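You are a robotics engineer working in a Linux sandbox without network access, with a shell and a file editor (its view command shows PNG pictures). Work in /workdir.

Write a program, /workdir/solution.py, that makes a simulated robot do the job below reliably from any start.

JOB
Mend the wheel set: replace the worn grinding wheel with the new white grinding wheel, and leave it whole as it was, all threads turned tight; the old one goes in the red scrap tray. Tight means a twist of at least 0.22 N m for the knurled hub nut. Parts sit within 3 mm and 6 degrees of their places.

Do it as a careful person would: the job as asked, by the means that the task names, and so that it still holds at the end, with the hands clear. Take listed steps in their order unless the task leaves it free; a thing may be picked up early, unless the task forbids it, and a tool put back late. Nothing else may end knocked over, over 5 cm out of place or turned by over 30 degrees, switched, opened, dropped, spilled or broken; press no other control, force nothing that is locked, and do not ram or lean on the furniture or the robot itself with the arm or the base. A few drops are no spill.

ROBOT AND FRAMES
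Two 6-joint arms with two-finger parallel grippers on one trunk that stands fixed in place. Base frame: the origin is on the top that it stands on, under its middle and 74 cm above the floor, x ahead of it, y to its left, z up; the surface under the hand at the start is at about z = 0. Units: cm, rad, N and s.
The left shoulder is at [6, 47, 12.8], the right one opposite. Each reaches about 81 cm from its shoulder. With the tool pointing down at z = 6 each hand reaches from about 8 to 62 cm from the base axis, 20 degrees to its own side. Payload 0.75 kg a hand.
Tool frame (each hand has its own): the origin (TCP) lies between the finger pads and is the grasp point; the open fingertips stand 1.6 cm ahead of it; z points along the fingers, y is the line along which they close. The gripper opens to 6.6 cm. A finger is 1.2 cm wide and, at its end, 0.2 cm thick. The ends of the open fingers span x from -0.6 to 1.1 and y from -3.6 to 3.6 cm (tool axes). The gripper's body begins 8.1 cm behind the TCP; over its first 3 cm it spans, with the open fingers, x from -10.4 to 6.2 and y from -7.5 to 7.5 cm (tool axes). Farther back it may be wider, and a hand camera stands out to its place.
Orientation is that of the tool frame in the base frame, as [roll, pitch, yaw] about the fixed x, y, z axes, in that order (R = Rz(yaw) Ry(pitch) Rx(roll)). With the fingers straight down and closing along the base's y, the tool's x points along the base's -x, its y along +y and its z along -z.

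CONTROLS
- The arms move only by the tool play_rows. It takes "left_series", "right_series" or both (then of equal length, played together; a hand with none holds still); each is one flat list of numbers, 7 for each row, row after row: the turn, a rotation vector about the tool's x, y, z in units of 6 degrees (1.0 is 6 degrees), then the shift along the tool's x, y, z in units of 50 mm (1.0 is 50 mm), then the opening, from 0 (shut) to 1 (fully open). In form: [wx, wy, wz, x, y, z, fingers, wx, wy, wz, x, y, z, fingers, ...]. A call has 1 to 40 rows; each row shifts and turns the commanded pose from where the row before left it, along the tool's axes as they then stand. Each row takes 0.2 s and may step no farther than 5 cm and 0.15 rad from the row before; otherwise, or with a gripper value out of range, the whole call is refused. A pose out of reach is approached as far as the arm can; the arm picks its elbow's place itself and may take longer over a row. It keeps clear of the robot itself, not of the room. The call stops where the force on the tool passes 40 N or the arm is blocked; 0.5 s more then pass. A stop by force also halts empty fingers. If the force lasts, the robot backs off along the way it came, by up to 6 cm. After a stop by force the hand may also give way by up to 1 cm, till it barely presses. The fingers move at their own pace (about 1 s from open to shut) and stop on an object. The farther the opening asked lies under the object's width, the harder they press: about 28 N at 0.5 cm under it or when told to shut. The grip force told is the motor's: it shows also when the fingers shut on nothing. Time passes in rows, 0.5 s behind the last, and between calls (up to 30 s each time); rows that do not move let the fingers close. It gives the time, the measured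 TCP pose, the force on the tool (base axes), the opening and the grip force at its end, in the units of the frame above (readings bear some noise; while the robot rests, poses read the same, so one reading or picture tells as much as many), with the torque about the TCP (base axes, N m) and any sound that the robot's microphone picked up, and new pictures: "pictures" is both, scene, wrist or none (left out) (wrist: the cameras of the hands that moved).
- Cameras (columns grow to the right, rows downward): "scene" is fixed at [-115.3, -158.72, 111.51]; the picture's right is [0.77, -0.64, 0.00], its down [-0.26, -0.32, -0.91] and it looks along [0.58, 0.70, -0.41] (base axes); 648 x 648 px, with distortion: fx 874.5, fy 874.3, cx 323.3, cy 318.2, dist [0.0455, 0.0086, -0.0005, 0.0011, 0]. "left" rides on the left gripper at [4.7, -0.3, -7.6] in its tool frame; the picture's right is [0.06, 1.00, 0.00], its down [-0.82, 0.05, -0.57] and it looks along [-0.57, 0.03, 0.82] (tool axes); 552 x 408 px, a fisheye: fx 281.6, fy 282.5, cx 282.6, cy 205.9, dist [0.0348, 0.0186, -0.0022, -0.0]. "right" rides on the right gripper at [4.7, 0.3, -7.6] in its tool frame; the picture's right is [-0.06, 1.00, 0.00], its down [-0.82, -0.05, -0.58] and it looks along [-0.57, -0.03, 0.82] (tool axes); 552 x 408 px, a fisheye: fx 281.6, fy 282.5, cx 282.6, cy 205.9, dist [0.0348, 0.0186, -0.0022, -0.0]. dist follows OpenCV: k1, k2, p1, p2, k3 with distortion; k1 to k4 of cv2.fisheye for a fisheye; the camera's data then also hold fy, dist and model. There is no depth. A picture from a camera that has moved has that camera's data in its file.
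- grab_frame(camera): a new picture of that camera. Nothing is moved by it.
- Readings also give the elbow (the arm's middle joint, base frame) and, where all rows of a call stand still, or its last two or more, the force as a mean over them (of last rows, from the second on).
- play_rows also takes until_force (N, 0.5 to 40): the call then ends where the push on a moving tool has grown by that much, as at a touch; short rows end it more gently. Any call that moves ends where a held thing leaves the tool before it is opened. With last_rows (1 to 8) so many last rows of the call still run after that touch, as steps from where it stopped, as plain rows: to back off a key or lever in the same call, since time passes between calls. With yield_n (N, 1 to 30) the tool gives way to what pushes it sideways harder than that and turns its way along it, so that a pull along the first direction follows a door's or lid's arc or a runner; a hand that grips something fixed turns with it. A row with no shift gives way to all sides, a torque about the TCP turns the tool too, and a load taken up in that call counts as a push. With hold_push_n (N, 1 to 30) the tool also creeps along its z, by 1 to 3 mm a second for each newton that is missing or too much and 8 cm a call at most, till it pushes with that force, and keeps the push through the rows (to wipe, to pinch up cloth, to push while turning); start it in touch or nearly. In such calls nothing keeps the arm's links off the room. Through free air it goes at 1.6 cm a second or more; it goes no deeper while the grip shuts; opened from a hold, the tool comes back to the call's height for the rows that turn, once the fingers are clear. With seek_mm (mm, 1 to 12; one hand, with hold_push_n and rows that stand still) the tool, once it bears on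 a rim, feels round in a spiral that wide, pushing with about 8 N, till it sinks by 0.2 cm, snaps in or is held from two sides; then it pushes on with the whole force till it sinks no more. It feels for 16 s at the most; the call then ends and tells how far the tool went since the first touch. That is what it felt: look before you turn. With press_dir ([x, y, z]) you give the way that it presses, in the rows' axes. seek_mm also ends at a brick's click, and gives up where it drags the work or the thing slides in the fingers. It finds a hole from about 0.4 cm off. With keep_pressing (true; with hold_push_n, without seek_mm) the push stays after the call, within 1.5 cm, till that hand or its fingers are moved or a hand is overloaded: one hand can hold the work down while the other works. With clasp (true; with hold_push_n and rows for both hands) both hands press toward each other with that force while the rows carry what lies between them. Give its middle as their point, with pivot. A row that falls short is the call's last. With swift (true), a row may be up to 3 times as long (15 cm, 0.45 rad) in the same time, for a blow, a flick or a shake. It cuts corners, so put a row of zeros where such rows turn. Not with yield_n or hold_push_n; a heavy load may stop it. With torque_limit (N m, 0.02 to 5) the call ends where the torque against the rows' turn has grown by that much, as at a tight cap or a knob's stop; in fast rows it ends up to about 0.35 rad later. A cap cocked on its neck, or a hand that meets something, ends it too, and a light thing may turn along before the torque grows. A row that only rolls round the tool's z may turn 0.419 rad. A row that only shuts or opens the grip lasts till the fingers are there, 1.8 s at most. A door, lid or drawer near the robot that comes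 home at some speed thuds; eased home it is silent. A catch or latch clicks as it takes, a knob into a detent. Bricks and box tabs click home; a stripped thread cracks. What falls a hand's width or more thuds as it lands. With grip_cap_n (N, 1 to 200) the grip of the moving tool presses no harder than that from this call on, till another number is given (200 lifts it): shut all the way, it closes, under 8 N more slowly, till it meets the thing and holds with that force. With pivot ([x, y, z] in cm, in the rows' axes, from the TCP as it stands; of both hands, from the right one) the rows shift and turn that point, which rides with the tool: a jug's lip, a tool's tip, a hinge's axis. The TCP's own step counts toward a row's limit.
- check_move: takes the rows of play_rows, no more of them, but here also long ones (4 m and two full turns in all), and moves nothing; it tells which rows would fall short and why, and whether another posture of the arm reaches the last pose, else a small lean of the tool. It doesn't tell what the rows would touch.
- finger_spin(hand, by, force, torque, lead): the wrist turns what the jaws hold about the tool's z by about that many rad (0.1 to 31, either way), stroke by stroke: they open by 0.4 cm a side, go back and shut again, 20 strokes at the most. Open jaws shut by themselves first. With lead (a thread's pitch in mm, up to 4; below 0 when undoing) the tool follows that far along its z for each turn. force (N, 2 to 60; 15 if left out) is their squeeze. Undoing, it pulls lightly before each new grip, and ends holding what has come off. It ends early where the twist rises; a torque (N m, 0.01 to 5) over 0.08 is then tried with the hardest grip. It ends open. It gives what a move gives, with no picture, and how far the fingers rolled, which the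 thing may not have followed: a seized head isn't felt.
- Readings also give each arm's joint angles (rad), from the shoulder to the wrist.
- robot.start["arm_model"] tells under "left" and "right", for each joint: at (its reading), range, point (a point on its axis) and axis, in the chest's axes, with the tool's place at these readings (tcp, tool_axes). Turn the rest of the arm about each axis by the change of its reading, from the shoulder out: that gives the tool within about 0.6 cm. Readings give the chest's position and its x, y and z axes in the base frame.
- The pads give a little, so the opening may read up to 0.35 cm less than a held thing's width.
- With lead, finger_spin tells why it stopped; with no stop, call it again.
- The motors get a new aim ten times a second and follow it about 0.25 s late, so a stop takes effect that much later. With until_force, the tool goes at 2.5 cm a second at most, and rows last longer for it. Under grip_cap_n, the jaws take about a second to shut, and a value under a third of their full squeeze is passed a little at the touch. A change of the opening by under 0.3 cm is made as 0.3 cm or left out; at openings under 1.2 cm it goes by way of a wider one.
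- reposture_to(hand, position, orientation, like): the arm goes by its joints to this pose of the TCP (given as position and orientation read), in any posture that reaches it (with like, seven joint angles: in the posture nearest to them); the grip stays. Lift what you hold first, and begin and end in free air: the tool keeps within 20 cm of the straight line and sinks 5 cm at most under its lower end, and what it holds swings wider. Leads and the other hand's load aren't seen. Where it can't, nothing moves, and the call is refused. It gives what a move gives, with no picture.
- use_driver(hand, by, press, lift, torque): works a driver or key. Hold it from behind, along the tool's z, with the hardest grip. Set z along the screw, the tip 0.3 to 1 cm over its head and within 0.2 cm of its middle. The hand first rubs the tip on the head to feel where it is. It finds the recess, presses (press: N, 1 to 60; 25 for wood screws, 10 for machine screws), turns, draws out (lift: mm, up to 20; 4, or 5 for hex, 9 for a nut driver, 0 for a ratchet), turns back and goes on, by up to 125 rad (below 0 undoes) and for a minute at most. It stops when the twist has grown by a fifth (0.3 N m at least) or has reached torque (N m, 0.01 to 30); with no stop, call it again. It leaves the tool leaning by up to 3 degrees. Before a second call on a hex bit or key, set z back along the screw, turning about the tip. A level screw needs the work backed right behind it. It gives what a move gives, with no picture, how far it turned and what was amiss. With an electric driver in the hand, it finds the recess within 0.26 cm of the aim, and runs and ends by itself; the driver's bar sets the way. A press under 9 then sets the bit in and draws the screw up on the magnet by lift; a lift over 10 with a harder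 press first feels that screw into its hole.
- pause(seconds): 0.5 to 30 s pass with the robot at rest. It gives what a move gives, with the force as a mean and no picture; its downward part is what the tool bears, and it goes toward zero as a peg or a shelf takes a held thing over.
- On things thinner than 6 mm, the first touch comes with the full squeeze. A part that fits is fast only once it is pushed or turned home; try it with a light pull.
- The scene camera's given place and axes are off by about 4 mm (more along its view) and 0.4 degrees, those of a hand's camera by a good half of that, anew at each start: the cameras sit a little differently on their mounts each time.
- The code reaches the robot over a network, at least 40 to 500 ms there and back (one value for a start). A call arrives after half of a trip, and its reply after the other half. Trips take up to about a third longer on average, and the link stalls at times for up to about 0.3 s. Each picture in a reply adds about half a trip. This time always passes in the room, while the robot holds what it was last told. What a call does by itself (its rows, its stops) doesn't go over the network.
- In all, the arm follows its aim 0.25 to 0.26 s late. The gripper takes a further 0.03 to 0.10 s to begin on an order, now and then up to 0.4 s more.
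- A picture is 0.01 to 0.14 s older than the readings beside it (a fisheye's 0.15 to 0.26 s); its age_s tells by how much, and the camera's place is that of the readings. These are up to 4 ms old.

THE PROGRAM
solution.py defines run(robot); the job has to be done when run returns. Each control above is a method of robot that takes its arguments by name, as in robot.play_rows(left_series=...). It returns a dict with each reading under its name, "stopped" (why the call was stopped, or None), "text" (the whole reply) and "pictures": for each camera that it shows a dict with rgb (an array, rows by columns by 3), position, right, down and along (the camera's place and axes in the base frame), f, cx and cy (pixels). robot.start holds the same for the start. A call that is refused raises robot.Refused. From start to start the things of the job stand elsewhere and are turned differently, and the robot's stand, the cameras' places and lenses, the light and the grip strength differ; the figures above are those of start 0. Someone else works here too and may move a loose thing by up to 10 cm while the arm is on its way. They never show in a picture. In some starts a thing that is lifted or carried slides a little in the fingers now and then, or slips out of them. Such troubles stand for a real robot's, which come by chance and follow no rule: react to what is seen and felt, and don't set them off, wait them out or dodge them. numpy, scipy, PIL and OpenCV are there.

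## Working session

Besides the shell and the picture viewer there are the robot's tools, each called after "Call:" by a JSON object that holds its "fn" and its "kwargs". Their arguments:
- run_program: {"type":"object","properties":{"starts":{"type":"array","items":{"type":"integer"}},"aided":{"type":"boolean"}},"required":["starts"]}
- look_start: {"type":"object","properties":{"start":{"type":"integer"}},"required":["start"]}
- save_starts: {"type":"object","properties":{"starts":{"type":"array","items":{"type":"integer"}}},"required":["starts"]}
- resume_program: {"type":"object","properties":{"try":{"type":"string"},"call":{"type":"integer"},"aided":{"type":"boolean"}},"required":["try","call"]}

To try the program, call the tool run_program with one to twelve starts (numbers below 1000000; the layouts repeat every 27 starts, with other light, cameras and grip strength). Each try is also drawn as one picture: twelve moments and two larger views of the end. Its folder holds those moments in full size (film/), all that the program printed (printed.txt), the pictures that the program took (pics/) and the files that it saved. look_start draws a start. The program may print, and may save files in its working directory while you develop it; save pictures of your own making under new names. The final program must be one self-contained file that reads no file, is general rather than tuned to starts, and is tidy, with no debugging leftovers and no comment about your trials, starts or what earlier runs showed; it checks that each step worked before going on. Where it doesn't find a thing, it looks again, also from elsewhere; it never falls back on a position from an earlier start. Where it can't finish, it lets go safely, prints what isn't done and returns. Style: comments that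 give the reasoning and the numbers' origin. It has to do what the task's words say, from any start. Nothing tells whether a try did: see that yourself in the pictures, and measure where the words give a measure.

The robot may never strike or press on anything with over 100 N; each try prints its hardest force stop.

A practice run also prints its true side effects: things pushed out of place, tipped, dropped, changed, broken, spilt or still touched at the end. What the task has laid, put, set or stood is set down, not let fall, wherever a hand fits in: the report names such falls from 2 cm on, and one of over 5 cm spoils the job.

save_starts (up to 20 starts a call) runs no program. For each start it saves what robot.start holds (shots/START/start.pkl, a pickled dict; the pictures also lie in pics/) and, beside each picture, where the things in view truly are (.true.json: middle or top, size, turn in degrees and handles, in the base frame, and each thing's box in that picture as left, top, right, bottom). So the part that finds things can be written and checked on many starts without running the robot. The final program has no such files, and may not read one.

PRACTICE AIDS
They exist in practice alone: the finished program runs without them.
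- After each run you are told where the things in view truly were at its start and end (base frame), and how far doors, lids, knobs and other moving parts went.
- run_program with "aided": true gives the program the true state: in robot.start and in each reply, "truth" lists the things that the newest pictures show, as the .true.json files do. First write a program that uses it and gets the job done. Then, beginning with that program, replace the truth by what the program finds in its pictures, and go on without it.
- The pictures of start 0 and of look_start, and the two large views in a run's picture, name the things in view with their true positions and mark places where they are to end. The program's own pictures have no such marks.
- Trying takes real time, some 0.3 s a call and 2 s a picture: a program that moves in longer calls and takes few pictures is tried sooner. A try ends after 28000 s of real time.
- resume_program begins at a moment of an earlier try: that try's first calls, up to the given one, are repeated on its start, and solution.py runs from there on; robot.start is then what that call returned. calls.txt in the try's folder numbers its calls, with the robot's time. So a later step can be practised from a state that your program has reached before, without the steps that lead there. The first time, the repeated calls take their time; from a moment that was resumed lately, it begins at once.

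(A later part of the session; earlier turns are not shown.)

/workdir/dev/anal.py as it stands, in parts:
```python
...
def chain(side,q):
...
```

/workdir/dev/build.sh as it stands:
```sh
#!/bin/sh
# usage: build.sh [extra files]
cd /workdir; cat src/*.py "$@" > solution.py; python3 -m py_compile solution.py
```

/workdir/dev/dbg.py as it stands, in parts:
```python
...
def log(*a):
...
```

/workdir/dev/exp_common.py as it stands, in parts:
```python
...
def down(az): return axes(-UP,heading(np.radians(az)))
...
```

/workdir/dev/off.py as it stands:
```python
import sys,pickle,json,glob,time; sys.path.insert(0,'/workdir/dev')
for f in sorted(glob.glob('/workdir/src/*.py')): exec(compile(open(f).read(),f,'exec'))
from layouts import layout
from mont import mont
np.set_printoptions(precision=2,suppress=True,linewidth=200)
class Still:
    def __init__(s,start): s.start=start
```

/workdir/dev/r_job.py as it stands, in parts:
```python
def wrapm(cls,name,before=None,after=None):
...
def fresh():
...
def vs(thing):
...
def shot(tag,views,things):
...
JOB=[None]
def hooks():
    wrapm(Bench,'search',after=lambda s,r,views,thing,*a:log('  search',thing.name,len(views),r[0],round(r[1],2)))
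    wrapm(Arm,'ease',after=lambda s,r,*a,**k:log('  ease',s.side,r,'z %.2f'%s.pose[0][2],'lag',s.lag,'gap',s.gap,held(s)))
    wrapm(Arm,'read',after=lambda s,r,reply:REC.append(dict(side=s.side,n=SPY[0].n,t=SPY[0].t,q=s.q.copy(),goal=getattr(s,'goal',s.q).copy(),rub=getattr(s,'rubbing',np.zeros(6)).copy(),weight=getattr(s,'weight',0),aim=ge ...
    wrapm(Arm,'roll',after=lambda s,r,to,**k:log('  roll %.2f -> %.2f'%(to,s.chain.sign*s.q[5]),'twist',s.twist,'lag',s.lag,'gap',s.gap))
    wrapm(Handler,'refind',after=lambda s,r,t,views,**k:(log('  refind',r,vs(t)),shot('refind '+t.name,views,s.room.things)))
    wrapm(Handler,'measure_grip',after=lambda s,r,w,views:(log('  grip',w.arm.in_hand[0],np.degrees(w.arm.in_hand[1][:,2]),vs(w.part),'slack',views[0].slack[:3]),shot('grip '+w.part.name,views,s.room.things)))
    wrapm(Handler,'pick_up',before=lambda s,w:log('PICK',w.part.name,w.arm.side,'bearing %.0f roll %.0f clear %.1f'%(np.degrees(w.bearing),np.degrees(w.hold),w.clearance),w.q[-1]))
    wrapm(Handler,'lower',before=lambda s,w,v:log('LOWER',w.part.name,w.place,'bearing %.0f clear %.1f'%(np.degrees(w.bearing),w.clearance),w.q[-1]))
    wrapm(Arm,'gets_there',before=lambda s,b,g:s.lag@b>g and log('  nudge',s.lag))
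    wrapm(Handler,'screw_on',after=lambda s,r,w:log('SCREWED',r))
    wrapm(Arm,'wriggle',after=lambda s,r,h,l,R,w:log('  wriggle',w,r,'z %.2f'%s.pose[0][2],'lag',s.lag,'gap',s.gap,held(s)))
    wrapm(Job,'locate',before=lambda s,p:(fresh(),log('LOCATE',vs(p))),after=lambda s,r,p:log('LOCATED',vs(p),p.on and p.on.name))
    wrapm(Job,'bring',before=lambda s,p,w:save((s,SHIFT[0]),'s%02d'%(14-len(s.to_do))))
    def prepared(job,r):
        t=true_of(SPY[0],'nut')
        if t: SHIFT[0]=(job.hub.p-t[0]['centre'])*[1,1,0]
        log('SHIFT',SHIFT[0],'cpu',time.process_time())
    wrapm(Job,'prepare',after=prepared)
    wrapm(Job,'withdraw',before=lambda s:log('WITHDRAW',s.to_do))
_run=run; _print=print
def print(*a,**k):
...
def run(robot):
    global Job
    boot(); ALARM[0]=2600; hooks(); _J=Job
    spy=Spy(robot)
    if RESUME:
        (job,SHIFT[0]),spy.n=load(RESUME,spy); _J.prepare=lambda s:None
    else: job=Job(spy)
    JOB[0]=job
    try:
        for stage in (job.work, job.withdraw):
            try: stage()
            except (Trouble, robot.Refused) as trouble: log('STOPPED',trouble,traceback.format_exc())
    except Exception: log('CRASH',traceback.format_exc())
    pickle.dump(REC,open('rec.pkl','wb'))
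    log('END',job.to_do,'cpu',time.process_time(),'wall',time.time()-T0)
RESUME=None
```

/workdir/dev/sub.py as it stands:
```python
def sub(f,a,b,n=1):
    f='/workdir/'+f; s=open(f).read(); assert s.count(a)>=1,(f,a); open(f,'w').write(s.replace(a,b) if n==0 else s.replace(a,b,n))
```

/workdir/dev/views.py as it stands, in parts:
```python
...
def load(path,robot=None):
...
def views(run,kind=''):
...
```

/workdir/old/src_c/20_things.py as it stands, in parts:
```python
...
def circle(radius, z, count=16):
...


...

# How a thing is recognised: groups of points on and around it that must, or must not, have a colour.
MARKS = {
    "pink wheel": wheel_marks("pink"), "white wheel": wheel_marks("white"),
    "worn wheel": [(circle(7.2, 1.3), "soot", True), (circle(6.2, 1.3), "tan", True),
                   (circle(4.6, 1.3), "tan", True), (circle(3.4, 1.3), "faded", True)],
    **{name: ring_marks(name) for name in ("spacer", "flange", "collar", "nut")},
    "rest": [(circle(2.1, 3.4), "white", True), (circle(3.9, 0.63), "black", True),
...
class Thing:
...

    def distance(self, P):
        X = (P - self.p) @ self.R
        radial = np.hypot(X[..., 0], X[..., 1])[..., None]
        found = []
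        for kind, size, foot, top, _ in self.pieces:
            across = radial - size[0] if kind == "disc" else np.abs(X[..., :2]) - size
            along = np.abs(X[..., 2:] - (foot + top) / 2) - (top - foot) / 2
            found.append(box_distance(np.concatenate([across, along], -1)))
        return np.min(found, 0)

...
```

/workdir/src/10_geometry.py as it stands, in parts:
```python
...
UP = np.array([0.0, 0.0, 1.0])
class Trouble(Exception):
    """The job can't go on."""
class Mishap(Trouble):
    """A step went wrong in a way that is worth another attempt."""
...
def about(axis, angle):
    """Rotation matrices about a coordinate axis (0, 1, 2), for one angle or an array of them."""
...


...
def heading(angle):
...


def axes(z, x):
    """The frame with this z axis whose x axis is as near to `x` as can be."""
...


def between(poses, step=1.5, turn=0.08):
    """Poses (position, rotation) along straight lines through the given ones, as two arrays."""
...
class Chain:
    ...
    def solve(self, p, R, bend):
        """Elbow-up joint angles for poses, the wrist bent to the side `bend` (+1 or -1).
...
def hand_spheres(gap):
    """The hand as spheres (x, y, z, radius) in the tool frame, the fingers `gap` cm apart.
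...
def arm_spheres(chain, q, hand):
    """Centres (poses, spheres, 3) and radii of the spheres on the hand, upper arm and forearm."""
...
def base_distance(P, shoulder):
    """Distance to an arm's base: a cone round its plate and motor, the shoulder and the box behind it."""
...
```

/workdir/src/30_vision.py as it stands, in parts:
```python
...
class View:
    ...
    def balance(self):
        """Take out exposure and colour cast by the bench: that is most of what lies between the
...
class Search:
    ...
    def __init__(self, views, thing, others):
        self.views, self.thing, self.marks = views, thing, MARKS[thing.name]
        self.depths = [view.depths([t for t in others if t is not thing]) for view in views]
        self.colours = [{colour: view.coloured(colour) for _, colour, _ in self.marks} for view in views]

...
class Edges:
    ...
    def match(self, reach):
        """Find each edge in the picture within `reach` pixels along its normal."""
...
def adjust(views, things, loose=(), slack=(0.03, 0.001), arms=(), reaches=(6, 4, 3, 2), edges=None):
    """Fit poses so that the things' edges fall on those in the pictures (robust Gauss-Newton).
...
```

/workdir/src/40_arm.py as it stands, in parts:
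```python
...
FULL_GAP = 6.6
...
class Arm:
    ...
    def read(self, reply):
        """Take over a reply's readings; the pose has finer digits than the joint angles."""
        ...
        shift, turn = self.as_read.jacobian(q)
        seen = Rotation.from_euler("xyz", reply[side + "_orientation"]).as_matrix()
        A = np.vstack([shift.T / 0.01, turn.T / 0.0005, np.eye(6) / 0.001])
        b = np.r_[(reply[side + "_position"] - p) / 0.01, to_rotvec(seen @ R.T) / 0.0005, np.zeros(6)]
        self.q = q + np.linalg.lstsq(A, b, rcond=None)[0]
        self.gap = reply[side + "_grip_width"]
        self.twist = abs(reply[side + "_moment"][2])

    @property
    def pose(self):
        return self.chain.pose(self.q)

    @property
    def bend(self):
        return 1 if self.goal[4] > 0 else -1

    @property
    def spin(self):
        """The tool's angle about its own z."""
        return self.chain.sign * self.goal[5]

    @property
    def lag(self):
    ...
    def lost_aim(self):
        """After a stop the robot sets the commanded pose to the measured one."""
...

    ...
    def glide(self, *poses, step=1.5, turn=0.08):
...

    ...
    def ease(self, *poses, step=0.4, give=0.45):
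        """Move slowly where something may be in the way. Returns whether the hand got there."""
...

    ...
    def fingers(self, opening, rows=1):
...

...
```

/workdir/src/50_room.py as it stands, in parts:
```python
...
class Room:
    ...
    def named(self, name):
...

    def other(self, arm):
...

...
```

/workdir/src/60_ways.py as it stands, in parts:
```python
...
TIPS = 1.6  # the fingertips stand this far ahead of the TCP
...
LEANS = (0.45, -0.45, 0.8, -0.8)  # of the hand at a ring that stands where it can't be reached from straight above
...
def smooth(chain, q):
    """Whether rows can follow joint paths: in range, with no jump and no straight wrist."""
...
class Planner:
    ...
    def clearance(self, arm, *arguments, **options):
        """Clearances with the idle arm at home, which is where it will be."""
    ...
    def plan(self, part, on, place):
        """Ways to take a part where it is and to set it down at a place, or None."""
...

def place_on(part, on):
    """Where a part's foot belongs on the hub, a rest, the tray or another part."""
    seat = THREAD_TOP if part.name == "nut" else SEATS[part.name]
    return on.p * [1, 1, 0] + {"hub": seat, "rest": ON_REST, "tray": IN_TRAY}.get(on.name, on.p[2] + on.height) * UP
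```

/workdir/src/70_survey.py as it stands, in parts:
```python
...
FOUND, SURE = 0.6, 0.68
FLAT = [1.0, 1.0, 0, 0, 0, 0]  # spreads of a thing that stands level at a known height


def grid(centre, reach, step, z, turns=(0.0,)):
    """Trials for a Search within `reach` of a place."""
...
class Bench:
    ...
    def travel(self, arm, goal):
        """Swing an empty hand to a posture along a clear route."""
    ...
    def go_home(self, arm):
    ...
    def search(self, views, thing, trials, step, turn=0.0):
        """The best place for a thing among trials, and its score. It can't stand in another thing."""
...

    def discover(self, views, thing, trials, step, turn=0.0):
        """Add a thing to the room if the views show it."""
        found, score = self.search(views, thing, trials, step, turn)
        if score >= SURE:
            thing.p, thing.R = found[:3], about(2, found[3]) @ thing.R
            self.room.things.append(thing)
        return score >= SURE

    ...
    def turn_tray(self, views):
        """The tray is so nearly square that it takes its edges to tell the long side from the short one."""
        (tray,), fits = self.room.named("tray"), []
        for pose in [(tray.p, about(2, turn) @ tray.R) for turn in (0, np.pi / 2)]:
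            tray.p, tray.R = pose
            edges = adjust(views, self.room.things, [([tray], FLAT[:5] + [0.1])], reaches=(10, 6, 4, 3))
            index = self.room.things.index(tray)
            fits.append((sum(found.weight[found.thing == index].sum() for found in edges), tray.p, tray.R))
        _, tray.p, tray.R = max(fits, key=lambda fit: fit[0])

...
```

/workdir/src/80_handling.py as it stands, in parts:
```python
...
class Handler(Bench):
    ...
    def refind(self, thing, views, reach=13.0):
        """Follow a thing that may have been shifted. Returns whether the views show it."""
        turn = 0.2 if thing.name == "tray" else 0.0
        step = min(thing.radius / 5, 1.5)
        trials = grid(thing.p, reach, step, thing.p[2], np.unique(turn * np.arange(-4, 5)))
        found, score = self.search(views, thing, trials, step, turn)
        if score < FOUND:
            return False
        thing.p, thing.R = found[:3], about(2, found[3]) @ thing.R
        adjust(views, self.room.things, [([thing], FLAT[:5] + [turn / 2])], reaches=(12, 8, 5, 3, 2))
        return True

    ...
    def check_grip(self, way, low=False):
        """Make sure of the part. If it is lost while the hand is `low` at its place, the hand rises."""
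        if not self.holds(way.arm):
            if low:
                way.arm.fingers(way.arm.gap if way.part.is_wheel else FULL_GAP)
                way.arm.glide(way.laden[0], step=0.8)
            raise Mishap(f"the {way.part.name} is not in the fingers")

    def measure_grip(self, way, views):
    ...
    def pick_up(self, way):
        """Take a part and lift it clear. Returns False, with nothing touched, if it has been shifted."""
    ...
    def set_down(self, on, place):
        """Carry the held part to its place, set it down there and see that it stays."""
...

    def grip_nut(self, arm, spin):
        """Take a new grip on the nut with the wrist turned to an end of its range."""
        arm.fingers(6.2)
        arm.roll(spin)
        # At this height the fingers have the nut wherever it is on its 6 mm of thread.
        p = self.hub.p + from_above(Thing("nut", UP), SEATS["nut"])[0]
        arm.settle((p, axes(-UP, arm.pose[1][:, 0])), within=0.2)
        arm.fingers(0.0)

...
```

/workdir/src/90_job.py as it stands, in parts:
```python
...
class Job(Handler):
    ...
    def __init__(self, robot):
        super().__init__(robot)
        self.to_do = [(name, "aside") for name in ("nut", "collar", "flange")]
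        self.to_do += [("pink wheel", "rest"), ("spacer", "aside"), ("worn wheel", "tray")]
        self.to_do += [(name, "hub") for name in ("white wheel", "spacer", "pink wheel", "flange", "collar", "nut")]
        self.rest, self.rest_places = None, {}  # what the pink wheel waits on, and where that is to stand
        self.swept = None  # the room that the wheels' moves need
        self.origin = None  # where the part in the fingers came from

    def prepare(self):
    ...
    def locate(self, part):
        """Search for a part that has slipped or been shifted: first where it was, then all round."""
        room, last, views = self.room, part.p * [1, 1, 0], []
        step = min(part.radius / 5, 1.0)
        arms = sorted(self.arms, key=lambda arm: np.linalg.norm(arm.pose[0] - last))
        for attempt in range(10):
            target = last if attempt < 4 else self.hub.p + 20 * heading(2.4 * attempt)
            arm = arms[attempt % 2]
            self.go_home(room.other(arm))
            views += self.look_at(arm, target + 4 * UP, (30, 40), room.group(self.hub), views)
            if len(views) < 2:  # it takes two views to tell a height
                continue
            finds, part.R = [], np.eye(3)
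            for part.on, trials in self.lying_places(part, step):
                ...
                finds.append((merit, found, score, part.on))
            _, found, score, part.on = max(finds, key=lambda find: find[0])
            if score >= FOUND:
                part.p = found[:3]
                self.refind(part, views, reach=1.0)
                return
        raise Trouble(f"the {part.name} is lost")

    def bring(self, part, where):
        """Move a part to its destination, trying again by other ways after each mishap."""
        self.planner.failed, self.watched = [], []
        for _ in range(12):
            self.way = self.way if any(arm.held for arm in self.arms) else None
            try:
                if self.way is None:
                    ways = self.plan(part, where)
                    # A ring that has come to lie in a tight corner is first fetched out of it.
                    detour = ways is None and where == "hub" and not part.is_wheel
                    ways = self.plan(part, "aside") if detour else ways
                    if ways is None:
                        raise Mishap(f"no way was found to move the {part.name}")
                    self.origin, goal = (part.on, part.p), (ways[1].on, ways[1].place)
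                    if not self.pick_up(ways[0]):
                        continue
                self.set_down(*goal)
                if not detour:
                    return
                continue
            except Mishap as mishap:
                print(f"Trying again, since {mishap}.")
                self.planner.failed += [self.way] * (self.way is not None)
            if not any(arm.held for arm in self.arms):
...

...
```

```bash
cd /workdir; export OMP_NUM_THREADS=1 OPENBLAS_NUM_THREADS=1; cat > /tmp/e.py <<'E'
exec(open('/workdir/dev/sub.py').read())
sub('src/20_things.py','''# How a thing is recognised:''','''def rim_marks(ring):
    """For a ring that stands on its rim, and so may show either face or neither."""
    colour = ring.pieces[0][4]
    return [(circle(ring.radius + out, z), colour, out < 0)
            for out in (-0.3, 0.5) for z in (-out, ring.height + out)]


# How a thing is recognised:''')
sub('src/20_things.py','''    def distance(self, P):
        X = (P - self.p) @ self.R
''','''    @property
    def on_rim(self):
        return abs(self.R[2, 2]) < 0.1

    def distance(self, P):
        X = (P - self.p) @ self.R
''')
sub('src/30_vision.py','''        self.views, self.thing, self.marks = views, thing, MARKS[thing.name]
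''','''        self.views, self.thing = views, thing
        self.marks = rim_marks(thing) if thing.on_rim else MARKS[thing.name]
''')
sub('src/70_survey.py','''    def discover(self, views''','''    def fit(self, views, thing, turn=0.0):
        """Shift a thing, and turn it with this spread, onto its edges. Returns how well they match."""
        things = self.room.things
        edges = adjust(views, things, [([thing], [1.0, 1.0, 0, 0, 0, turn])], reaches=(12, 8, 5, 3, 2))
        return np.concatenate([found.weight[found.thing == things.index(thing)] for found in edges] + [[0]]).mean()

    def discover(self, views''')
sub('src/70_survey.py','''            edges = adjust(views, self.room.things, [([tray], FLAT[:5] + [0.1])], reaches=(10, 6, 4, 3))
            index = self.room.things.index(tray)
            fits.append((sum(found.weight[found.thing == index].sum() for found in edges), tray.p, tray.R))
''','''            fits.append((self.fit(views, tray, 0.1), tray.p, tray.R))
''')
sub('src/70_survey.py','''FLAT = [1.0, 1.0, 0, 0, 0, 0]  # spreads of a thing that stands level at a known height
''','')
sub('src/80_handling.py','''        adjust(views, self.room.things, [([thing], FLAT[:5] + [turn / 2])], reaches=(12, 8, 5, 3, 2))
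''','''        self.fit(views, thing, turn / 2)
''')
sub('src/80_handling.py','''                way.arm.glide(way.laden[0], step=0.8)
            raise''','''                way.arm.glide(way.laden[0], step=0.8)
            way.arm.fingers(FULL_GAP)  # shut fingers hide much of the camera's view
            raise''')
sub('src/80_handling.py','''    def grip_nut(self''','''    def lay_flat(self, ring):
        """Tip over a ring that has landed on its rim, so that it can be gripped from above."""
        arm, start, (over, beside, through) = self.planner.tipping(ring)
        self.go_home(self.room.other(arm))
        self.travel(arm, start)
        arm.fingers(0.0)
        if arm.ease(beside):
            arm.ease(through)
        arm.glide(over)
        arm.fingers(FULL_GAP)

    def grip_nut(self''')
sub('src/60_ways.py','''

def place_on(part, on):''','''
    def tipping(self, ring):
        """An arm, its first posture and its poses to tip over a ring that stands on its rim.

        The shut fingers push along the ring's axis near its top, toward the side with more room.
        2 cm take even the spacer, the widest ring, past its balance."""
        room, options = self.room, []
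        middle = ring.p + ring.R[:, 2] * ring.height / 2
        for push in (ring.R[:, 2], -ring.R[:, 2]):
            lands = middle + (ring.radius + ring.height / 2) * push
            free = min(room.distance(lands, [ring]), *(base_distance(lands, a.chain.shoulder) for a in room.arms))
            for arm, bearing, lean, bend in itertools.product(room.arms, range(0, 360, 30), (0.0, *LEANS), (1, -1)):
                R = axes(-UP, heading(np.radians(bearing))) @ about(1, lean)
                p = middle + 0.5 * ring.radius * UP - TIPS * R[:, 2]
                poses = [(p - 3.8 * push + 6 * UP, R), (p - 3.8 * push, R), (p + 1.5 * push, R)]
                q = arm.chain.solve(*between(poses), bend)
                least = self.clearance(arm, q, 0.0, carried=ring).min() if smooth(arm.chain, q) else 0.0
                if least > 0.3:
                    options.append((least + min(free, 8.0) - abs(lean), arm, q[0], poses))
        if not options:
            raise Trouble(f"the {ring.name} stands on its rim where no hand can get at it")
        return max(options, key=lambda option: option[0])[1:]


def place_on(part, on):''')
sub('src/90_job.py','''            _, found, score, part.on = max(finds, key=lambda find: find[0])
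            if score >= FOUND:
                part.p = found[:3]
                self.refind(part, views, reach=1.0)
                return
        raise Trouble(f"the {part.name} is lost")
''','''            _, found, score, part.on = max(finds, key=lambda find: find[0])
            if score >= FOUND / 2:  # a ring on its rim shows only that much of a lying one's marks
                part.p = found[:3]
                if self.stands_on_rim(part, views) or score >= FOUND:
                    return
        raise Trouble(f"the {part.name} is lost")

    def stands_on_rim(self, part, views):
        """Fit a part as lying and a ring also as standing on its rim, and keep the pose that fits better."""
        lying, p = self.fit(views, part), part.p
        if not part.is_wheel and part.on is not self.hub and part is not self.rest:
            part.R = about(1, np.pi / 2)
            trials = grid(p, 5.0, 0.6, p[2] + part.radius, np.arange(0, np.pi, 0.3))
            found, score = self.search(views, part, trials, 0.6, 0.3)
            if score >= FOUND:
                part.p, part.R = found[:3], about(2, found[3]) @ part.R
                if self.fit(views, part, 0.3) > max(lying, 0.16):  # edges that are not there get up to 0.15
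                    return True
        part.p, part.R = p, np.eye(3)
        return False
''')
sub('src/90_job.py','''            try:
                if self.way is None:
                    ways = self.plan(part, where)
                    # A ring that has come to lie in a tight corner is first fetched out of it.
                    detour = ways is None and where == "hub" and not part.is_wheel
                    ways = self.plan(part, "aside") if detour else ways
                    if ways is None:
                        raise Mishap(f"no way was found to move the {part.name}")
                    self.origin, goal = (part.on, part.p), (ways[1].on, ways[1].place)
                    if not self.pick_up(ways[0]):
                        continue
                self.set_down(*goal)
                if not detour:
                    return
                continue
            except Mishap as mishap:
''','''            try:
                if part.on_rim:
                    self.lay_flat(part)
                elif self.attempt(part, where):
                    return
                else:
                    continue
            except Mishap as mishap:
''')
sub('src/90_job.py','''    def bring(self, part, where):''','''    def attempt(self, part, where):
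        """Take a part, unless it is in the fingers, and set it down. Returns whether it has arrived."""
        if self.way is None:
            ways = self.plan(part, where)
            # A ring that has come to lie in a tight corner is first fetched out of it.
            self.detour = ways is None and where == "hub" and not part.is_wheel
            ways = self.plan(part, "aside") if self.detour else ways
            if ways is None:
                raise Mishap(f"no way was found to move the {part.name}")
            self.origin, self.destination = (part.on, part.p), (ways[1].on, ways[1].place)
            if not self.pick_up(ways[0]):
                return False
        self.set_down(*self.destination)
        return not self.detour

    def bring(self, part, where):''')
sub('src/90_job.py','''        self.origin = None  # where the part in the fingers came from
''','''        self.origin = self.destination = None  # (support, foot) from and to which a part is being moved
        self.detour = False  # whether that destination is only a stop on the way
''')
E
python3 /tmp/e.py; grep -n FLAT src/*.py dev/r_job.py; cat dev/mock.py | head -80; grep -n "saved" runs/032_start22/log.txt; sed -n 195,200p runs/032_start22/calls.txt | cut -c1-200
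```

```text
class Mock:
    """kinematics only; pictures are ray-cast from true things"""
    class Refused(Exception): pass
    def __init__(s,n):
        s.L=layout(n); s.start=s.L['start']; s.ch={k:Chain(k,s.start) for k in('left','right')}
        s.q={k:np.delete(s.start[k+'_joint angles'],2) for k in s.ch}; s.gap={k:6.6 for k in s.ch}; s.n=0; s.t=0
        s.cam={}
        for k in s.ch:
            p,R=s.ch[k].pose(s.q[k]); pic=s.start['pictures'][k]; s.cam[k]=(R.T@(pic['position']-p),R.T@camera_axes(pic))
        s.things=true_things(s.L)
    def reply(s):
        d=dict(stopped=None,text='',time_s=s.t); s.n+=1
        for k in s.ch:
            p,R=s.ch[k].pose(s.q[k]); d.update({k+'_joint angles':np.insert(s.q[k],2,0),k+'_position':p,k+'_orientation':Rotation.from_matrix(R).as_euler('xyz'),k+'_grip_width':s.gap[k],k+'_moment':[0,0,0]})
        return d
    def reposture_to(s,hand,position,orientation,like):
        q=np.delete(like,2); s.t+=1.3+np.abs(q-s.q[hand]).max()*.7; s.q[hand]=q; return s.reply()
    def play_rows(s,**kw): s.t+=1.3; return s.reply()
    def grab_frame(s,camera):
        d=s.reply(); pic=dict(s.start['pictures'][camera]); p,R=s.ch[camera].pose(s.q[camera]); eye=p+R@s.cam[camera][0]; C=R@s.cam[camera][1]
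        v,u=np.mgrid[0:408:2,0:552:2]+.5; x,y=(u-pic['cx'])/pic['f'],(v-pic['cy'])/pic['fy']; r=np.hypot(x,y); A=np.linspace(0,1.6,80); a=np.interp(r,A*np.polyval(np.r_[pic['dist'][::-1],1],A*A),A)
        rays=np.stack([x/r*np.sin(a),y/r*np.sin(a),np.cos(a)],-1)@C.T
        im=cast_rays(s.things,eye,rays.reshape(-1,3))[1].reshape(204,276,3)
        pic['rgb']=cv2.resize(im.astype(np.uint8),(552,408)); d['pictures']={camera:pic}; return d
def true_things(L):
    T=wheel_set(np.r_[L['S'],0]); r=Thing('rest',np.r_[L['white'],0]); T+=[r,Thing('white wheel',np.r_[L['white'],3.4],on=r)]+[Thing('rest',np.r_[c,0]) for c in L['rests']]
    y=np.radians(L['leaf'][1]+90); lf=Thing('leaflet',np.r_[L['leaf'][0],0]-9.65*heading(y),about(2,y)@about(1,.54))
    return T+[Thing('tray',np.r_[L['tray'][0],0],about(2,np.radians(L['tray'][1]))),lf]
11:#57 99s saved s02
39:#112 224s saved s03
54:#132 250s saved s04
70:#156 283s saved s05
88:#182 334s saved s06
222:#300 543s saved s07
242:#327 598s saved s08
261:#363 668s saved s09
281:#391 719s saved s10
300:#423 781s saved s11
320:#450 828s saved s12
340:#478 872s saved s13
195 357.3 s play_rows
196 357.6 s check_move
197 359.8 s play_rows
198 360.0 s grab_frame
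199 361.8 s reposture_to
200 363.0 s reposture_to
```

```bash
cd /workdir; sed -i 's/im.astype(np.uint8)/im.clip(0,255).astype(np.uint8)/' dev/mock.py; python3 - <<'E'
s=open('/workdir/dev/r_job.py').read()
s=s.replace("    JOB[0]=job\n","    JOB[0]=job\n    if EXTRA: EXTRA(job,spy)\n").replace("RESUME=None","RESUME=None; EXTRA=None")
s=s.replace("    wrapm(Job,'withdraw'","    wrapm(Job,'stands_on_rim',after=lambda s,r,p,v:(log('  on rim',r,vs(p)),shot('rim '+p.name,v[-2:],s.room.things)))\n    wrapm(Handler,'lay_flat',before=lambda s,r:log('TIP',vs(r)),after=lambda s,x,r:(fresh(),log('TIPPED',vs(r))))\n    wrapm(Job,'withdraw'")
open('/workdir/dev/r_job.py','w').write(s)
E
cat > dev/x_rim.py <<'E'
RESUME='/workdir/runs/032_start22/s06.pkl'
def EXTRA(job,spy):
    for arm in job.arms: arm.read(spy.start)
    job.arms[1].lost_aim(); job.arms[1].opening=0; job.arms[1].fingers(FULL_GAP)
    ring=job.room.named('spacer')[0]; ring.p=np.array([8.39,-2.09,18.17]); ring.on=None
    job.to_do=job.to_do[:1]
    job.locate(ring)
E
sh dev/build.sh dev/dbg.py dev/r_job.py dev/x_rim.py
```

```text
(no output)
```

Call:
{"fn": "resume_program", "kwargs": {"try": "032_start22", "call": 197, "aided": true}}

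```text
start 22: the program ran to its end; ended at 752 s after 218 calls; force stops 0; side effects: none; picture: runs/033_start22/film.png
truly, at the start (base frame, cm): white grinding wheel middle [27.1, -7.1, 4.1], turned 120.0 degrees; green wheel spacer middle [12.0, 2.5, 9.5], turned 90.0 degrees; pink grinding wheel middle [12.0, 2.5, 11.4], turned 90.0 degrees; steel flange middle [12.0, 2.5, 12.8], turned 90.0 degrees; brass thrust collar middle [12.0, 2.5, 14.4], turned 90.0 degrees; knurled hub nut middle [12.0, 2.5, 16.2], turned 90.0 degrees; worn grinding wheel middle [12.0, 2.5, 7.6], turned 90.0 degrees; scrap top [11.2, 23.1, 0.4], turned 83.0 degrees; red scrap tray middle [11.2, 23.1, 1.5], turned 83.0 degrees; wheel rest middle [11.0, -28.5, 2.3], turned 90.0 degrees; wheel rest middle [27.1, -7.1, 2.3], turned 95.0 degrees
truly, at the end (base frame, cm): white grinding wheel middle [27.1, -7.1, 4.1], turned 120.0 degrees; green wheel spacer middle [-9.9, -23.5, 1.3], turned -171.0 degrees; pink grinding wheel middle [-2.5, -13.4, 4.1], turned 158.0 degrees; steel flange middle [-5.9, 24.5, 0.8], turned 90.0 degrees; brass thrust collar middle [26.0, 18.3, 0.8], turned 75.0 degrees; knurled hub nut middle [-5.6, 14.7, 1.0], turned -126.0 degrees; worn grinding wheel middle [12.0, 2.5, 7.6], turned 90.0 degrees; scrap top [11.2, 23.1, 0.4], turned 83.0 degrees; wheel rest middle [11.0, -28.5, 2.3], turned 90.0 degrees; red scrap tray middle [11.2, 23.1, 1.5], turned 83.0 degrees
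```

```bash
cd /workdir; grep -v "search spacer" runs/033_start22/log.txt | cut -c1-220
```

```text
#183 0s       TRUTH wheel rest [ -2.9 -13.5   2.3] -> [27.1 -7.1  2.3] 0
#183 0s       TRUTH wheel rest [27.1 -7.1  2.3] -> [ 11.  -28.5   2.3] 0
#184 361s LOCATE spacer [ 8.39 -2.09 18.17] err [ 7.81 30.77 16.52] tilt 0.0/90 true [0.2, -32.9, 2.9]
#212 414s   on rim True spacer [  2.21 -33.13   2.9 ] err [ 0.38 -0.16  0.  ] tilt 90.0/90 true [0.2, -32.9, 2.9]
#212 414s LOCATED spacer [  2.21 -33.13   2.9 ] err [ 0.38 -0.16  0.  ] tilt 90.0/90 true [0.2, -32.9, 2.9] None
#212 414s saved s13
#212 414s TIP spacer [  2.21 -33.13   2.9 ] err [ 0.38 -0.16  0.  ] tilt 90.0/90 true [0.2, -32.9, 2.9]
#215 430s   ease right True z 5.90 lag [0.07 0.16 0.44] gap 0.0 
#216 430s       TRUTH green wheel spacer [  0.2 -32.9   2.9] -> [ -4.8 -32.8   2.8] 90
#216 433s   ease right True z 5.84 lag [ 0.21 -0.05  0.38] gap 0.0 
#219 436s TIPPED spacer [  2.21 -33.13   2.9 ] err [ 5.48 -0.26  0.1 ] tilt 90.0/90 true [-4.9, -32.8, 2.8]
#220 436s LOCATE spacer [  2.21 -33.13   2.9 ] err [ 5.48 -0.26  0.1 ] tilt 90.0/90 true [-4.9, -32.8, 2.8]
#231 454s   on rim True spacer [ -5.29 -32.85   2.9 ] err [ 0.48 -0.13  0.1 ] tilt 90.0/90 true [-4.9, -32.8, 2.8]
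#231 454s LOCATED spacer [ -5.29 -32.85   2.9 ] err [ 0.48 -0.13  0.1 ] tilt 90.0/90 true [-4.9, -32.8, 2.8] None
#231 454s TIP spacer [ -5.29 -32.85   2.9 ] err [ 0.48 -0.13  0.1 ] tilt 90.0/90 true [-4.9, -32.8, 2.8]
#237 469s   ease right True z 5.77 lag [-0.1   0.18 -0.02] gap 0.0 
#238 469s       TRUTH green wheel spacer [ -4.8 -32.8   2.8] -> [ -8.8 -32.8   2.9] 90
#238 473s   ease right True z 5.89 lag [-0.07 -0.03  0.1 ] gap 0.0 
#239 473s       TRUTH green wheel spacer [ -8.8 -32.8   2.9] -> [ -8.8 -32.3   2.9] 90
#241 476s TIPPED spacer [ -5.29 -32.85   2.9 ] err [ 4.38 -0.63 -0.  ] tilt 90.0/90 true [-8.8, -32.3, 2.9]
#242 476s LOCATE spacer [ -5.29 -32.85   2.9 ] err [ 4.38 -0.63 -0.  ] tilt 90.0/90 true [-8.8, -32.3, 2.9]
#251 490s   on rim True spacer [ -9.32 -32.44   2.9 ] err [ 0.35 -0.11  0.  ] tilt 90.0/90 true [-8.8, -32.3, 2.9]
#251 490s LOCATED spacer [ -9.32 -32.44   2.9 ] err [ 0.35 -0.11  0.  ] tilt 90.0/90 true [-8.8, -32.3, 2.9] None
#251 490s TIP spacer [ -9.32 -32.44   2.9 ] err [ 0.35 -0.11  0.  ] tilt 90.0/90 true [-8.8, -32.3, 2.9]
#257 506s   ease right True z 5.87 lag [-0.09  0.06  0.07] gap 0.0 
#258 506s       TRUTH green wheel spacer [ -8.8 -32.3   2.9] -> [-12.9 -32.4   2.8] 90
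#258 510s   ease right True z 5.86 lag [0.23 0.06 0.07] gap 0.0 
#261 513s TIPPED spacer [ -9.32 -32.44   2.9 ] err [ 4.55 -0.01  0.1 ] tilt 90.0/90 true [-13.0, -32.4, 2.8]
#262 513s LOCATE spacer [ -9.32 -32.44   2.9 ] err [ 4.55 -0.01  0.1 ] tilt 90.0/90 true [-13.0, -32.4, 2.8]
#271 526s   on rim True spacer [-13.4  -32.54   2.9 ] err [ 0.46 -0.05  0.1 ] tilt 90.0/90 true [-13.0, -32.4, 2.8]
#271 526s LOCATED spacer [-13.4  -32.54   2.9 ] err [ 0.46 -0.05  0.1 ] tilt 90.0/90 true [-13.0, -32.4, 2.8] None
#271 526s TIP spacer [-13.4  -32.54   2.9 ] err [ 0.46 -0.05  0.1 ] tilt 90.0/90 true [-13.0, -32.4, 2.8]
#277 542s   ease right True z 5.93 lag [-0.13  0.06 -0.02] gap 0.0 
#278 542s       TRUTH green wheel spacer [-12.9 -32.4   2.8] -> [ -9.2 -32.1   2.8] 90
#278 546s   ease right True z 5.94 lag [-0.14  0.01 -0.01] gap 0.0 
#281 549s TIPPED spacer [-13.4  -32.54   2.9 ] err [-3.44 -0.35  0.1 ] tilt 90.0/90 true [-9.1, -32.1, 2.8]
#282 549s LOCATE spacer [-13.4  -32.54   2.9 ] err [-3.44 -0.35  0.1 ] tilt 90.0/90 true [-9.1, -32.1, 2.8]
#292 564s   on rim True spacer [ -9.54 -32.22   2.9 ] err [ 0.43 -0.1   0.1 ] tilt 90.0/90 true [-9.1, -32.1, 2.8]
#292 564s LOCATED spacer [ -9.54 -32.22   2.9 ] err [ 0.43 -0.1   0.1 ] tilt 90.0/90 true [-9.1, -32.1, 2.8] None
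#292 564s TIP spacer [ -9.54 -32.22   2.9 ] err [ 0.43 -0.1   0.1 ] tilt 90.0/90 true [-9.1, -32.1, 2.8]
#298 580s   ease right True z 5.78 lag [-0.11  0.12 -0.01] gap 0.0 
#299 580s       TRUTH green wheel spacer [ -9.2 -32.1   2.8] -> [-13.2 -32.1   2.8] 90
#299 584s   ease right True z 5.86 lag [0.12 0.1  0.07] gap 0.0 
#302 587s TIPPED spacer [ -9.54 -32.22   2.9 ] err [ 4.53 -0.1   0.1 ] tilt 90.0/90 true [-13.2, -32.1, 2.8]
#303 587s LOCATE spacer [ -9.54 -32.22   2.9 ] err [ 4.53 -0.1   0.1 ] tilt 90.0/90 true [-13.2, -32.1, 2.8]
#312 601s   on rim True spacer [-13.68 -32.32   2.9 ] err [ 0.39 -0.18  0.1 ] tilt 90.0/90 true [-13.2, -32.1, 2.8]
#312 601s LOCATED spacer [-13.68 -32.32   2.9 ] err [ 0.39 -0.18  0.1 ] tilt 90.0/90 true [-13.2, -32.1, 2.8] None
#312 601s TIP spacer [-13.68 -32.32   2.9 ] err [ 0.39 -0.18  0.1 ] tilt 90.0/90 true [-13.2, -32.1, 2.8]
#318 616s   ease right True z 5.97 lag [ 0.02 -0.    0.02] gap 0.0 
#319 616s       TRUTH green wheel spacer [-13.2 -32.1   2.8] -> [ -9.9 -32.4   2.9] 90
#319 620s   ease right True z 5.90 lag [-0.14  0.07 -0.05] gap 0.0 
#322 623s TIPPED spacer [-13.68 -32.32   2.9 ] err [-3.01  0.22  0.1 ] tilt 90.0/90 true [-9.8, -32.5, 2.8]
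#323 623s LOCATE spacer [-13.68 -32.32   2.9 ] err [-3.01  0.22  0.1 ] tilt 90.0/90 true [-9.8, -32.5, 2.8]
#332 637s   on rim True spacer [ -7.89 -32.84   2.9 ] err [ 0.31 -0.13  0.1 ] tilt 90.0/90 true [-9.8, -32.5, 2.8]
#332 637s LOCATED spacer [ -7.89 -32.84   2.9 ] err [ 0.31 -0.13  0.1 ] tilt 90.0/90 true [-9.8, -32.5, 2.8] None
#332 637s TIP spacer [ -7.89 -32.84   2.9 ] err [ 0.31 -0.13  0.1 ] tilt 90.0/90 true [-9.8, -32.5, 2.8]
#338 652s   ease right True z 5.90 lag [-0.11  0.03  0.11] gap 0.0 
#339 652s       TRUTH green wheel spacer [ -9.9 -32.4   2.9] -> [-13.9 -31.6   2.8] 90
#339 656s   ease right True z 5.86 lag [ 0.13 -0.04  0.07] gap 0.0 
#342 659s TIPPED spacer [ -7.89 -32.84   2.9 ] err [ 4.41 -1.03  0.1 ] tilt 90.0/90 true [-13.9, -31.6, 2.8]
#343 659s LOCATE spacer [ -7.89 -32.84   2.9 ] err [ 4.41 -1.03  0.1 ] tilt 90.0/90 true [-13.9, -31.6, 2.8]
#353 675s   on rim True spacer [-11.85 -31.93   2.9 ] err [ 0.44 -0.13  0.1 ] tilt 90.0/90 true [-13.9, -31.6, 2.8]
#353 675s LOCATED spacer [-11.85 -31.93   2.9 ] err [ 0.44 -0.13  0.1 ] tilt 90.0/90 true [-13.9, -31.6, 2.8] None
#353 675s TIP spacer [-11.85 -31.93   2.9 ] err [ 0.44 -0.13  0.1 ] tilt 90.0/90 true [-13.9, -31.6, 2.8]
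#359 690s   ease right True z 5.92 lag [-0.11 -0.   -0.03] gap 0.0 
#360 690s       TRUTH green wheel spacer [-13.9 -31.6   2.8] -> [-10.2 -32.7   1.7] 171
#360 694s   ease right True z 5.89 lag [-0.1   0.08 -0.06] gap 0.0 
#361 694s       TRUTH green wheel spacer [-10.2 -32.7   1.7] -> [-11.4 -32.3   1.3] 180
#363 697s TIPPED spacer [-11.85 -31.93   2.9 ] err [-2.06  0.57  1.6 ] tilt 90.0/180 true [-11.4, -32.3, 1.3]
#364 697s LOCATE spacer [-11.85 -31.93   2.9 ] err [-2.06  0.57  1.6 ] tilt 90.0/180 true [-11.4, -32.3, 1.3]
#373 711s   on rim False spacer [-10.72 -32.49  -0.  ] err [ 0.29 -0.23 -0.05] tilt 0.0/180 true [-11.4, -32.3, 1.3]
#373 711s LOCATED spacer [-10.72 -32.49  -0.  ] err [ 0.29 -0.23 -0.05] tilt 0.0/180 true [-11.4, -32.3, 1.3] None
#373 711s PICK spacer right bearing 75 roll 0 clear 2.5 [ 2.42 -0.34  2.39 -0.03  1.15 -2.02]
#380 723s   refind True spacer [-10.65 -32.42  -0.  ] err [ 0.36 -0.16 -0.05] tilt 0.0/180 true [-11.4, -32.3, 1.3]
#381 723s    check_move  ['every row is in reach']
#383 727s   ease right True z 3.76 lag [ 0.02  0.04 -0.04] gap 6.6 
#384 729s   ease right True z 2.58 lag [-0.02  0.04 -0.02] gap 6.6 
#386 730s       TRUTH green wheel spacer [-11.4 -32.3   1.3] -> [-11.4 -32.4   2.3] 179
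#386 732s   ease right True z 3.60 lag [ 0.08 -0.12 -0.14] gap 5.64 true [-23.4 -34.9   2.3] tilt 179
#387 732s       TRUTH green wheel spacer [-11.4 -32.4   2.3] -> [-11.4 -32.4   4.5] 179
#387 734s   ease right True z 5.83 lag [ 0.07 -0.07 -0.21] gap 5.64 true [-23.4 -34.9   4.5] tilt 179
#388 736s   ease right True z 8.97 lag [-0.    0.02 -0.13] gap 5.64 true [-23.4 -34.8   7.7] tilt 179
#389 736s    check_move  ['every row is in reach']
#392 740s   grip [-0.11 -0.04  2.72] [ -0.    0.  -57.3] spacer [ -9.66 -23.53   6.33] err [ 0.26 -0.27 -0.12] tilt 0.3/179 true [-10.3, -23.3, 7.7] slack [-0.05 -0.02 -0.  ]
#392 740s LOWER spacer [ -9.62 -23.46   0.  ] bearing 45 clear 2.5 [ 2.15 -0.13  2.2  -0.03  1.14 -1.76]
#393 740s       TRUTH green wheel spacer [-10.3 -23.3   7.7] -> [-10.2 -23.3   2.8] 180
#394 742s       TRUTH green wheel spacer [-10.2 -23.3   2.8] -> [-10.1 -23.4   1.5] 180
#394 743s   ease right True z 2.86 lag [ 0.21 -0.06  0.06] gap 5.64 true [-22.1 -25.9   1.5] tilt 180
#395 743s       TRUTH green wheel spacer [-10.1 -23.4   1.5] -> [ -9.9 -23.5   1.3] 180
#398 747s   refind True spacer [ -9.23 -23.67  -0.  ] err [ 0.28 -0.21 -0.05] tilt 0.0/180 true [-9.9, -23.5, 1.3]
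#398 747s WITHDRAW []
#400 752s END [] cpu 35.743440582 wall 565.5735988616943
```

```bash
cd /workdir; cat > /tmp/e.py <<'E'
exec(open('/workdir/dev/sub.py').read())
sub('src/60_ways.py','''        2 cm take even the spacer, the widest ring, past its balance."""''','''        They rise as they push, like the face that they touch; a level push only slides the ring."""''')
sub('src/60_ways.py','''                p = middle + 0.5 * ring.radius * UP - TIPS * R[:, 2]
                poses = [(p - 3.8 * push + 6 * UP, R), (p - 3.8 * push, R), (p + 1.5 * push, R)]
''','''                touch = middle - ring.height / 2 * push + 0.4 * ring.radius * UP - TIPS * R[:, 2]
                poses = [(touch + along * push + up * UP, R) for along, up in ((-2.8, 6), (-2.8, -1.2), (3.2, 2.4))]
''')
E
python3 /tmp/e.py; sh dev/build.sh dev/dbg.py dev/r_job.py dev/x_rim.py
```

```text
(no output)
```

Call:
{"fn": "resume_program", "kwargs": {"try": "032_start22", "call": 197, "aided": true}}

```text
start 22: the program ran to its end; ended at 819 s after 257 calls; force stops 12, the hardest at 50 N; side effects: none; picture: runs/034_start22/film.png
truly, at the start (base frame, cm): white grinding wheel middle [27.1, -7.1, 4.1], turned 120.0 degrees; green wheel spacer middle [12.0, 2.5, 9.5], turned 90.0 degrees; pink grinding wheel middle [12.0, 2.5, 11.4], turned 90.0 degrees; steel flange middle [12.0, 2.5, 12.8], turned 90.0 degrees; brass thrust collar middle [12.0, 2.5, 14.4], turned 90.0 degrees; knurled hub nut middle [12.0, 2.5, 16.2], turned 90.0 degrees; worn grinding wheel middle [12.0, 2.5, 7.6], turned 90.0 degrees; scrap top [11.2, 23.1, 0.4], turned 83.0 degrees; red scrap tray middle [11.2, 23.1, 1.5], turned 83.0 degrees; wheel rest middle [11.0, -28.5, 2.3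], turned 90.0 degrees; wheel rest middle [27.1, -7.1, 2.3], turned 95.0 degrees
truly, at the end (base frame, cm): white grinding wheel middle [27.1, -7.1, 4.1], turned 120.0 degrees; green wheel spacer middle [0.3, -32.6, 2.8], turned -88.0 degrees; pink grinding wheel middle [-2.5, -13.4, 4.1], turned 158.0 degrees; steel flange middle [-5.9, 24.5, 0.8], turned 90.0 degrees; brass thrust collar middle [26.0, 18.3, 0.8], turned 75.0 degrees; knurled hub nut middle [-5.6, 14.7, 1.0], turned -126.0 degrees; worn grinding wheel middle [12.0, 2.5, 7.6], turned 90.0 degrees; scrap top [11.2, 23.1, 0.4], turned 83.0 degrees; wheel rest middle [11.0, -28.5, 2.3], turned 90.0 degrees; red scrap tray middle [11.2, 23.1, 1.5], turned 83.0 degrees
```

```bash
cd /workdir; grep -v "search spacer" runs/034_start22/log.txt | cut -c1-200 | head -40
```

```text
#183 0s       TRUTH wheel rest [ -2.9 -13.5   2.3] -> [27.1 -7.1  2.3] 0
#183 0s       TRUTH wheel rest [27.1 -7.1  2.3] -> [ 11.  -28.5   2.3] 0
#184 361s LOCATE spacer [ 8.39 -2.09 18.17] err [ 7.81 30.77 16.52] tilt 0.0/90 true [0.2, -32.9, 2.9]
#212 414s   on rim True spacer [  2.23 -33.11   2.9 ] err [ 0.4  -0.13  0.  ] tilt 90.0/90 true [0.2, -32.9, 2.9]
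#212 414s LOCATED spacer [  2.23 -33.11   2.9 ] err [ 0.4  -0.13  0.  ] tilt 90.0/90 true [0.2, -32.9, 2.9] None
#212 414s saved s13
#212 414s TIP spacer [  2.23 -33.11   2.9 ] err [ 0.4  -0.13  0.  ] tilt 90.0/90 true [0.2, -32.9, 2.9]
#217 431s       TRUTH green wheel spacer [  0.2 -32.9   2.9] -> [  0.2 -32.5   2.8] 90
#217 435s    play_rows stopped in row 17 (right hand): the force on the tool passed its limit at 43 N (the readings are from after the stop); the commanded pose is now the measured one ['stops so far:
#217 435s   ease right False z 5.90 lag [0. 0. 0.] gap 0.0 
#218 436s    play_rows  ['stops so far: 1, the hardest at 43 N']
#219 438s    play_rows  ['stops so far: 1, the hardest at 43 N']
#220 438s TIPPED spacer [  2.23 -33.11   2.9 ] err [ 0.4  -0.53  0.1 ] tilt 90.0/90 true [0.2, -32.5, 2.8]
#221 438s LOCATE spacer [  2.23 -33.11   2.9 ] err [ 0.4  -0.53  0.1 ] tilt 90.0/90 true [0.2, -32.5, 2.8]
#222 442s    reposture_to  ['stops so far: 1, the hardest at 43 N']
#223 444s    reposture_to  ['stops so far: 1, the hardest at 43 N']
#224 446s    reposture_to  ['stops so far: 1, the hardest at 43 N']
#225 448s    play_rows  ['stops so far: 1, the hardest at 43 N']
#227 451s    reposture_to  ['stops so far: 1, the hardest at 43 N']
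#228 454s    reposture_to  ['stops so far: 1, the hardest at 43 N']
#229 455s    reposture_to  ['stops so far: 1, the hardest at 43 N']
#230 457s    reposture_to  ['stops so far: 1, the hardest at 43 N']
#231 458s    play_rows  ['stops so far: 1, the hardest at 43 N']
#232 458s   on rim True spacer [  2.22 -32.75   2.9 ] err [ 0.4  -0.16  0.1 ] tilt 90.0/90 true [0.2, -32.5, 2.8]
#232 458s LOCATED spacer [  2.22 -32.75   2.9 ] err [ 0.4  -0.16  0.1 ] tilt 90.0/90 true [0.2, -32.5, 2.8] None
#232 458s TIP spacer [  2.22 -32.75   2.9 ] err [ 0.4  -0.16  0.1 ] tilt 90.0/90 true [0.2, -32.5, 2.8]
#233 462s    reposture_to  ['stops so far: 1, the hardest at 43 N']
#234 463s    reposture_to  ['stops so far: 1, the hardest at 43 N']
#235 467s    reposture_to  ['stops so far: 1, the hardest at 43 N']
#236 468s    play_rows  ['stops so far: 1, the hardest at 43 N']
#237 468s       TRUTH green wheel spacer [  0.2 -32.5   2.8] -> [  0.5 -32.5   2.9] 94
#237 472s    play_rows stopped in row 18 (right hand): the force on the tool passed its limit at 48 N (the readings are from after the stop); the commanded pose is now the measured one ['stops so far:
#237 472s   ease right False z 5.79 lag [0. 0. 0.] gap 0.0 
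#238 472s       TRUTH green wheel spacer [  0.5 -32.5   2.9] -> [  0.2 -32.7   2.9] 90
#238 474s    play_rows  ['stops so far: 2, the hardest at 48 N']
#239 476s    play_rows  ['stops so far: 2, the hardest at 48 N']
#240 476s TIPPED spacer [  2.22 -32.75   2.9 ] err [ 0.4   0.04 -0.  ] tilt 90.0/90 true [0.2, -32.7, 2.9]
#241 476s LOCATE spacer [  2.22 -32.75   2.9 ] err [ 0.4   0.04 -0.  ] tilt 90.0/90 true [0.2, -32.7, 2.9]
#242 478s    reposture_to  ['stops so far: 2, the hardest at 48 N']
#243 479s    play_rows  ['stops so far: 2, the hardest at 48 N']
```

```bash
cd /workdir; export OMP_NUM_THREADS=1 OPENBLAS_NUM_THREADS=1; cat > /tmp/t.py <<'E'
exec(open('/workdir/dev/views.py').read())
(job,shift),_=load('/workdir/runs/034_start22/s13.pkl')
ring=job.room.named('spacer')[0]; print(ring.p,ring.R[:,2])
arm,q0,poses=job.planner.tipping(ring); print(arm.side,q0)
for p,R in poses: print(p,R[:,2],R[:,0])
q=arm.chain.solve(*between(poses[:2]),np.sign(q0[4]))
P,r=arm_spheres(arm.chain,q,hand_spheres(0.0)); d=ring.distance(P)-r; print(d.min(1),d.argmin(1))
E
python3 /tmp/t.py
```

```text
[  2.23 -33.11   2.9 ] [-1.    0.09  0.  ]
right [ 2.16 -0.13  2.35  2.78 -1.61 -0.35]
[  4.02 -32.78  11.17] [ 0.62 -0.36 -0.7 ] [-0.6   0.35 -0.72]
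[  4.02 -32.78   3.97] [ 0.62 -0.36 -0.7 ] [-0.6   0.35 -0.72]
[ -1.95 -32.25   7.57] [ 0.62 -0.36 -0.7 ] [-0.6   0.35 -0.72]
[ 4.48  3.27  2.04  0.81 -0.37 -1.79] [0 0 1 1 2 2]
```

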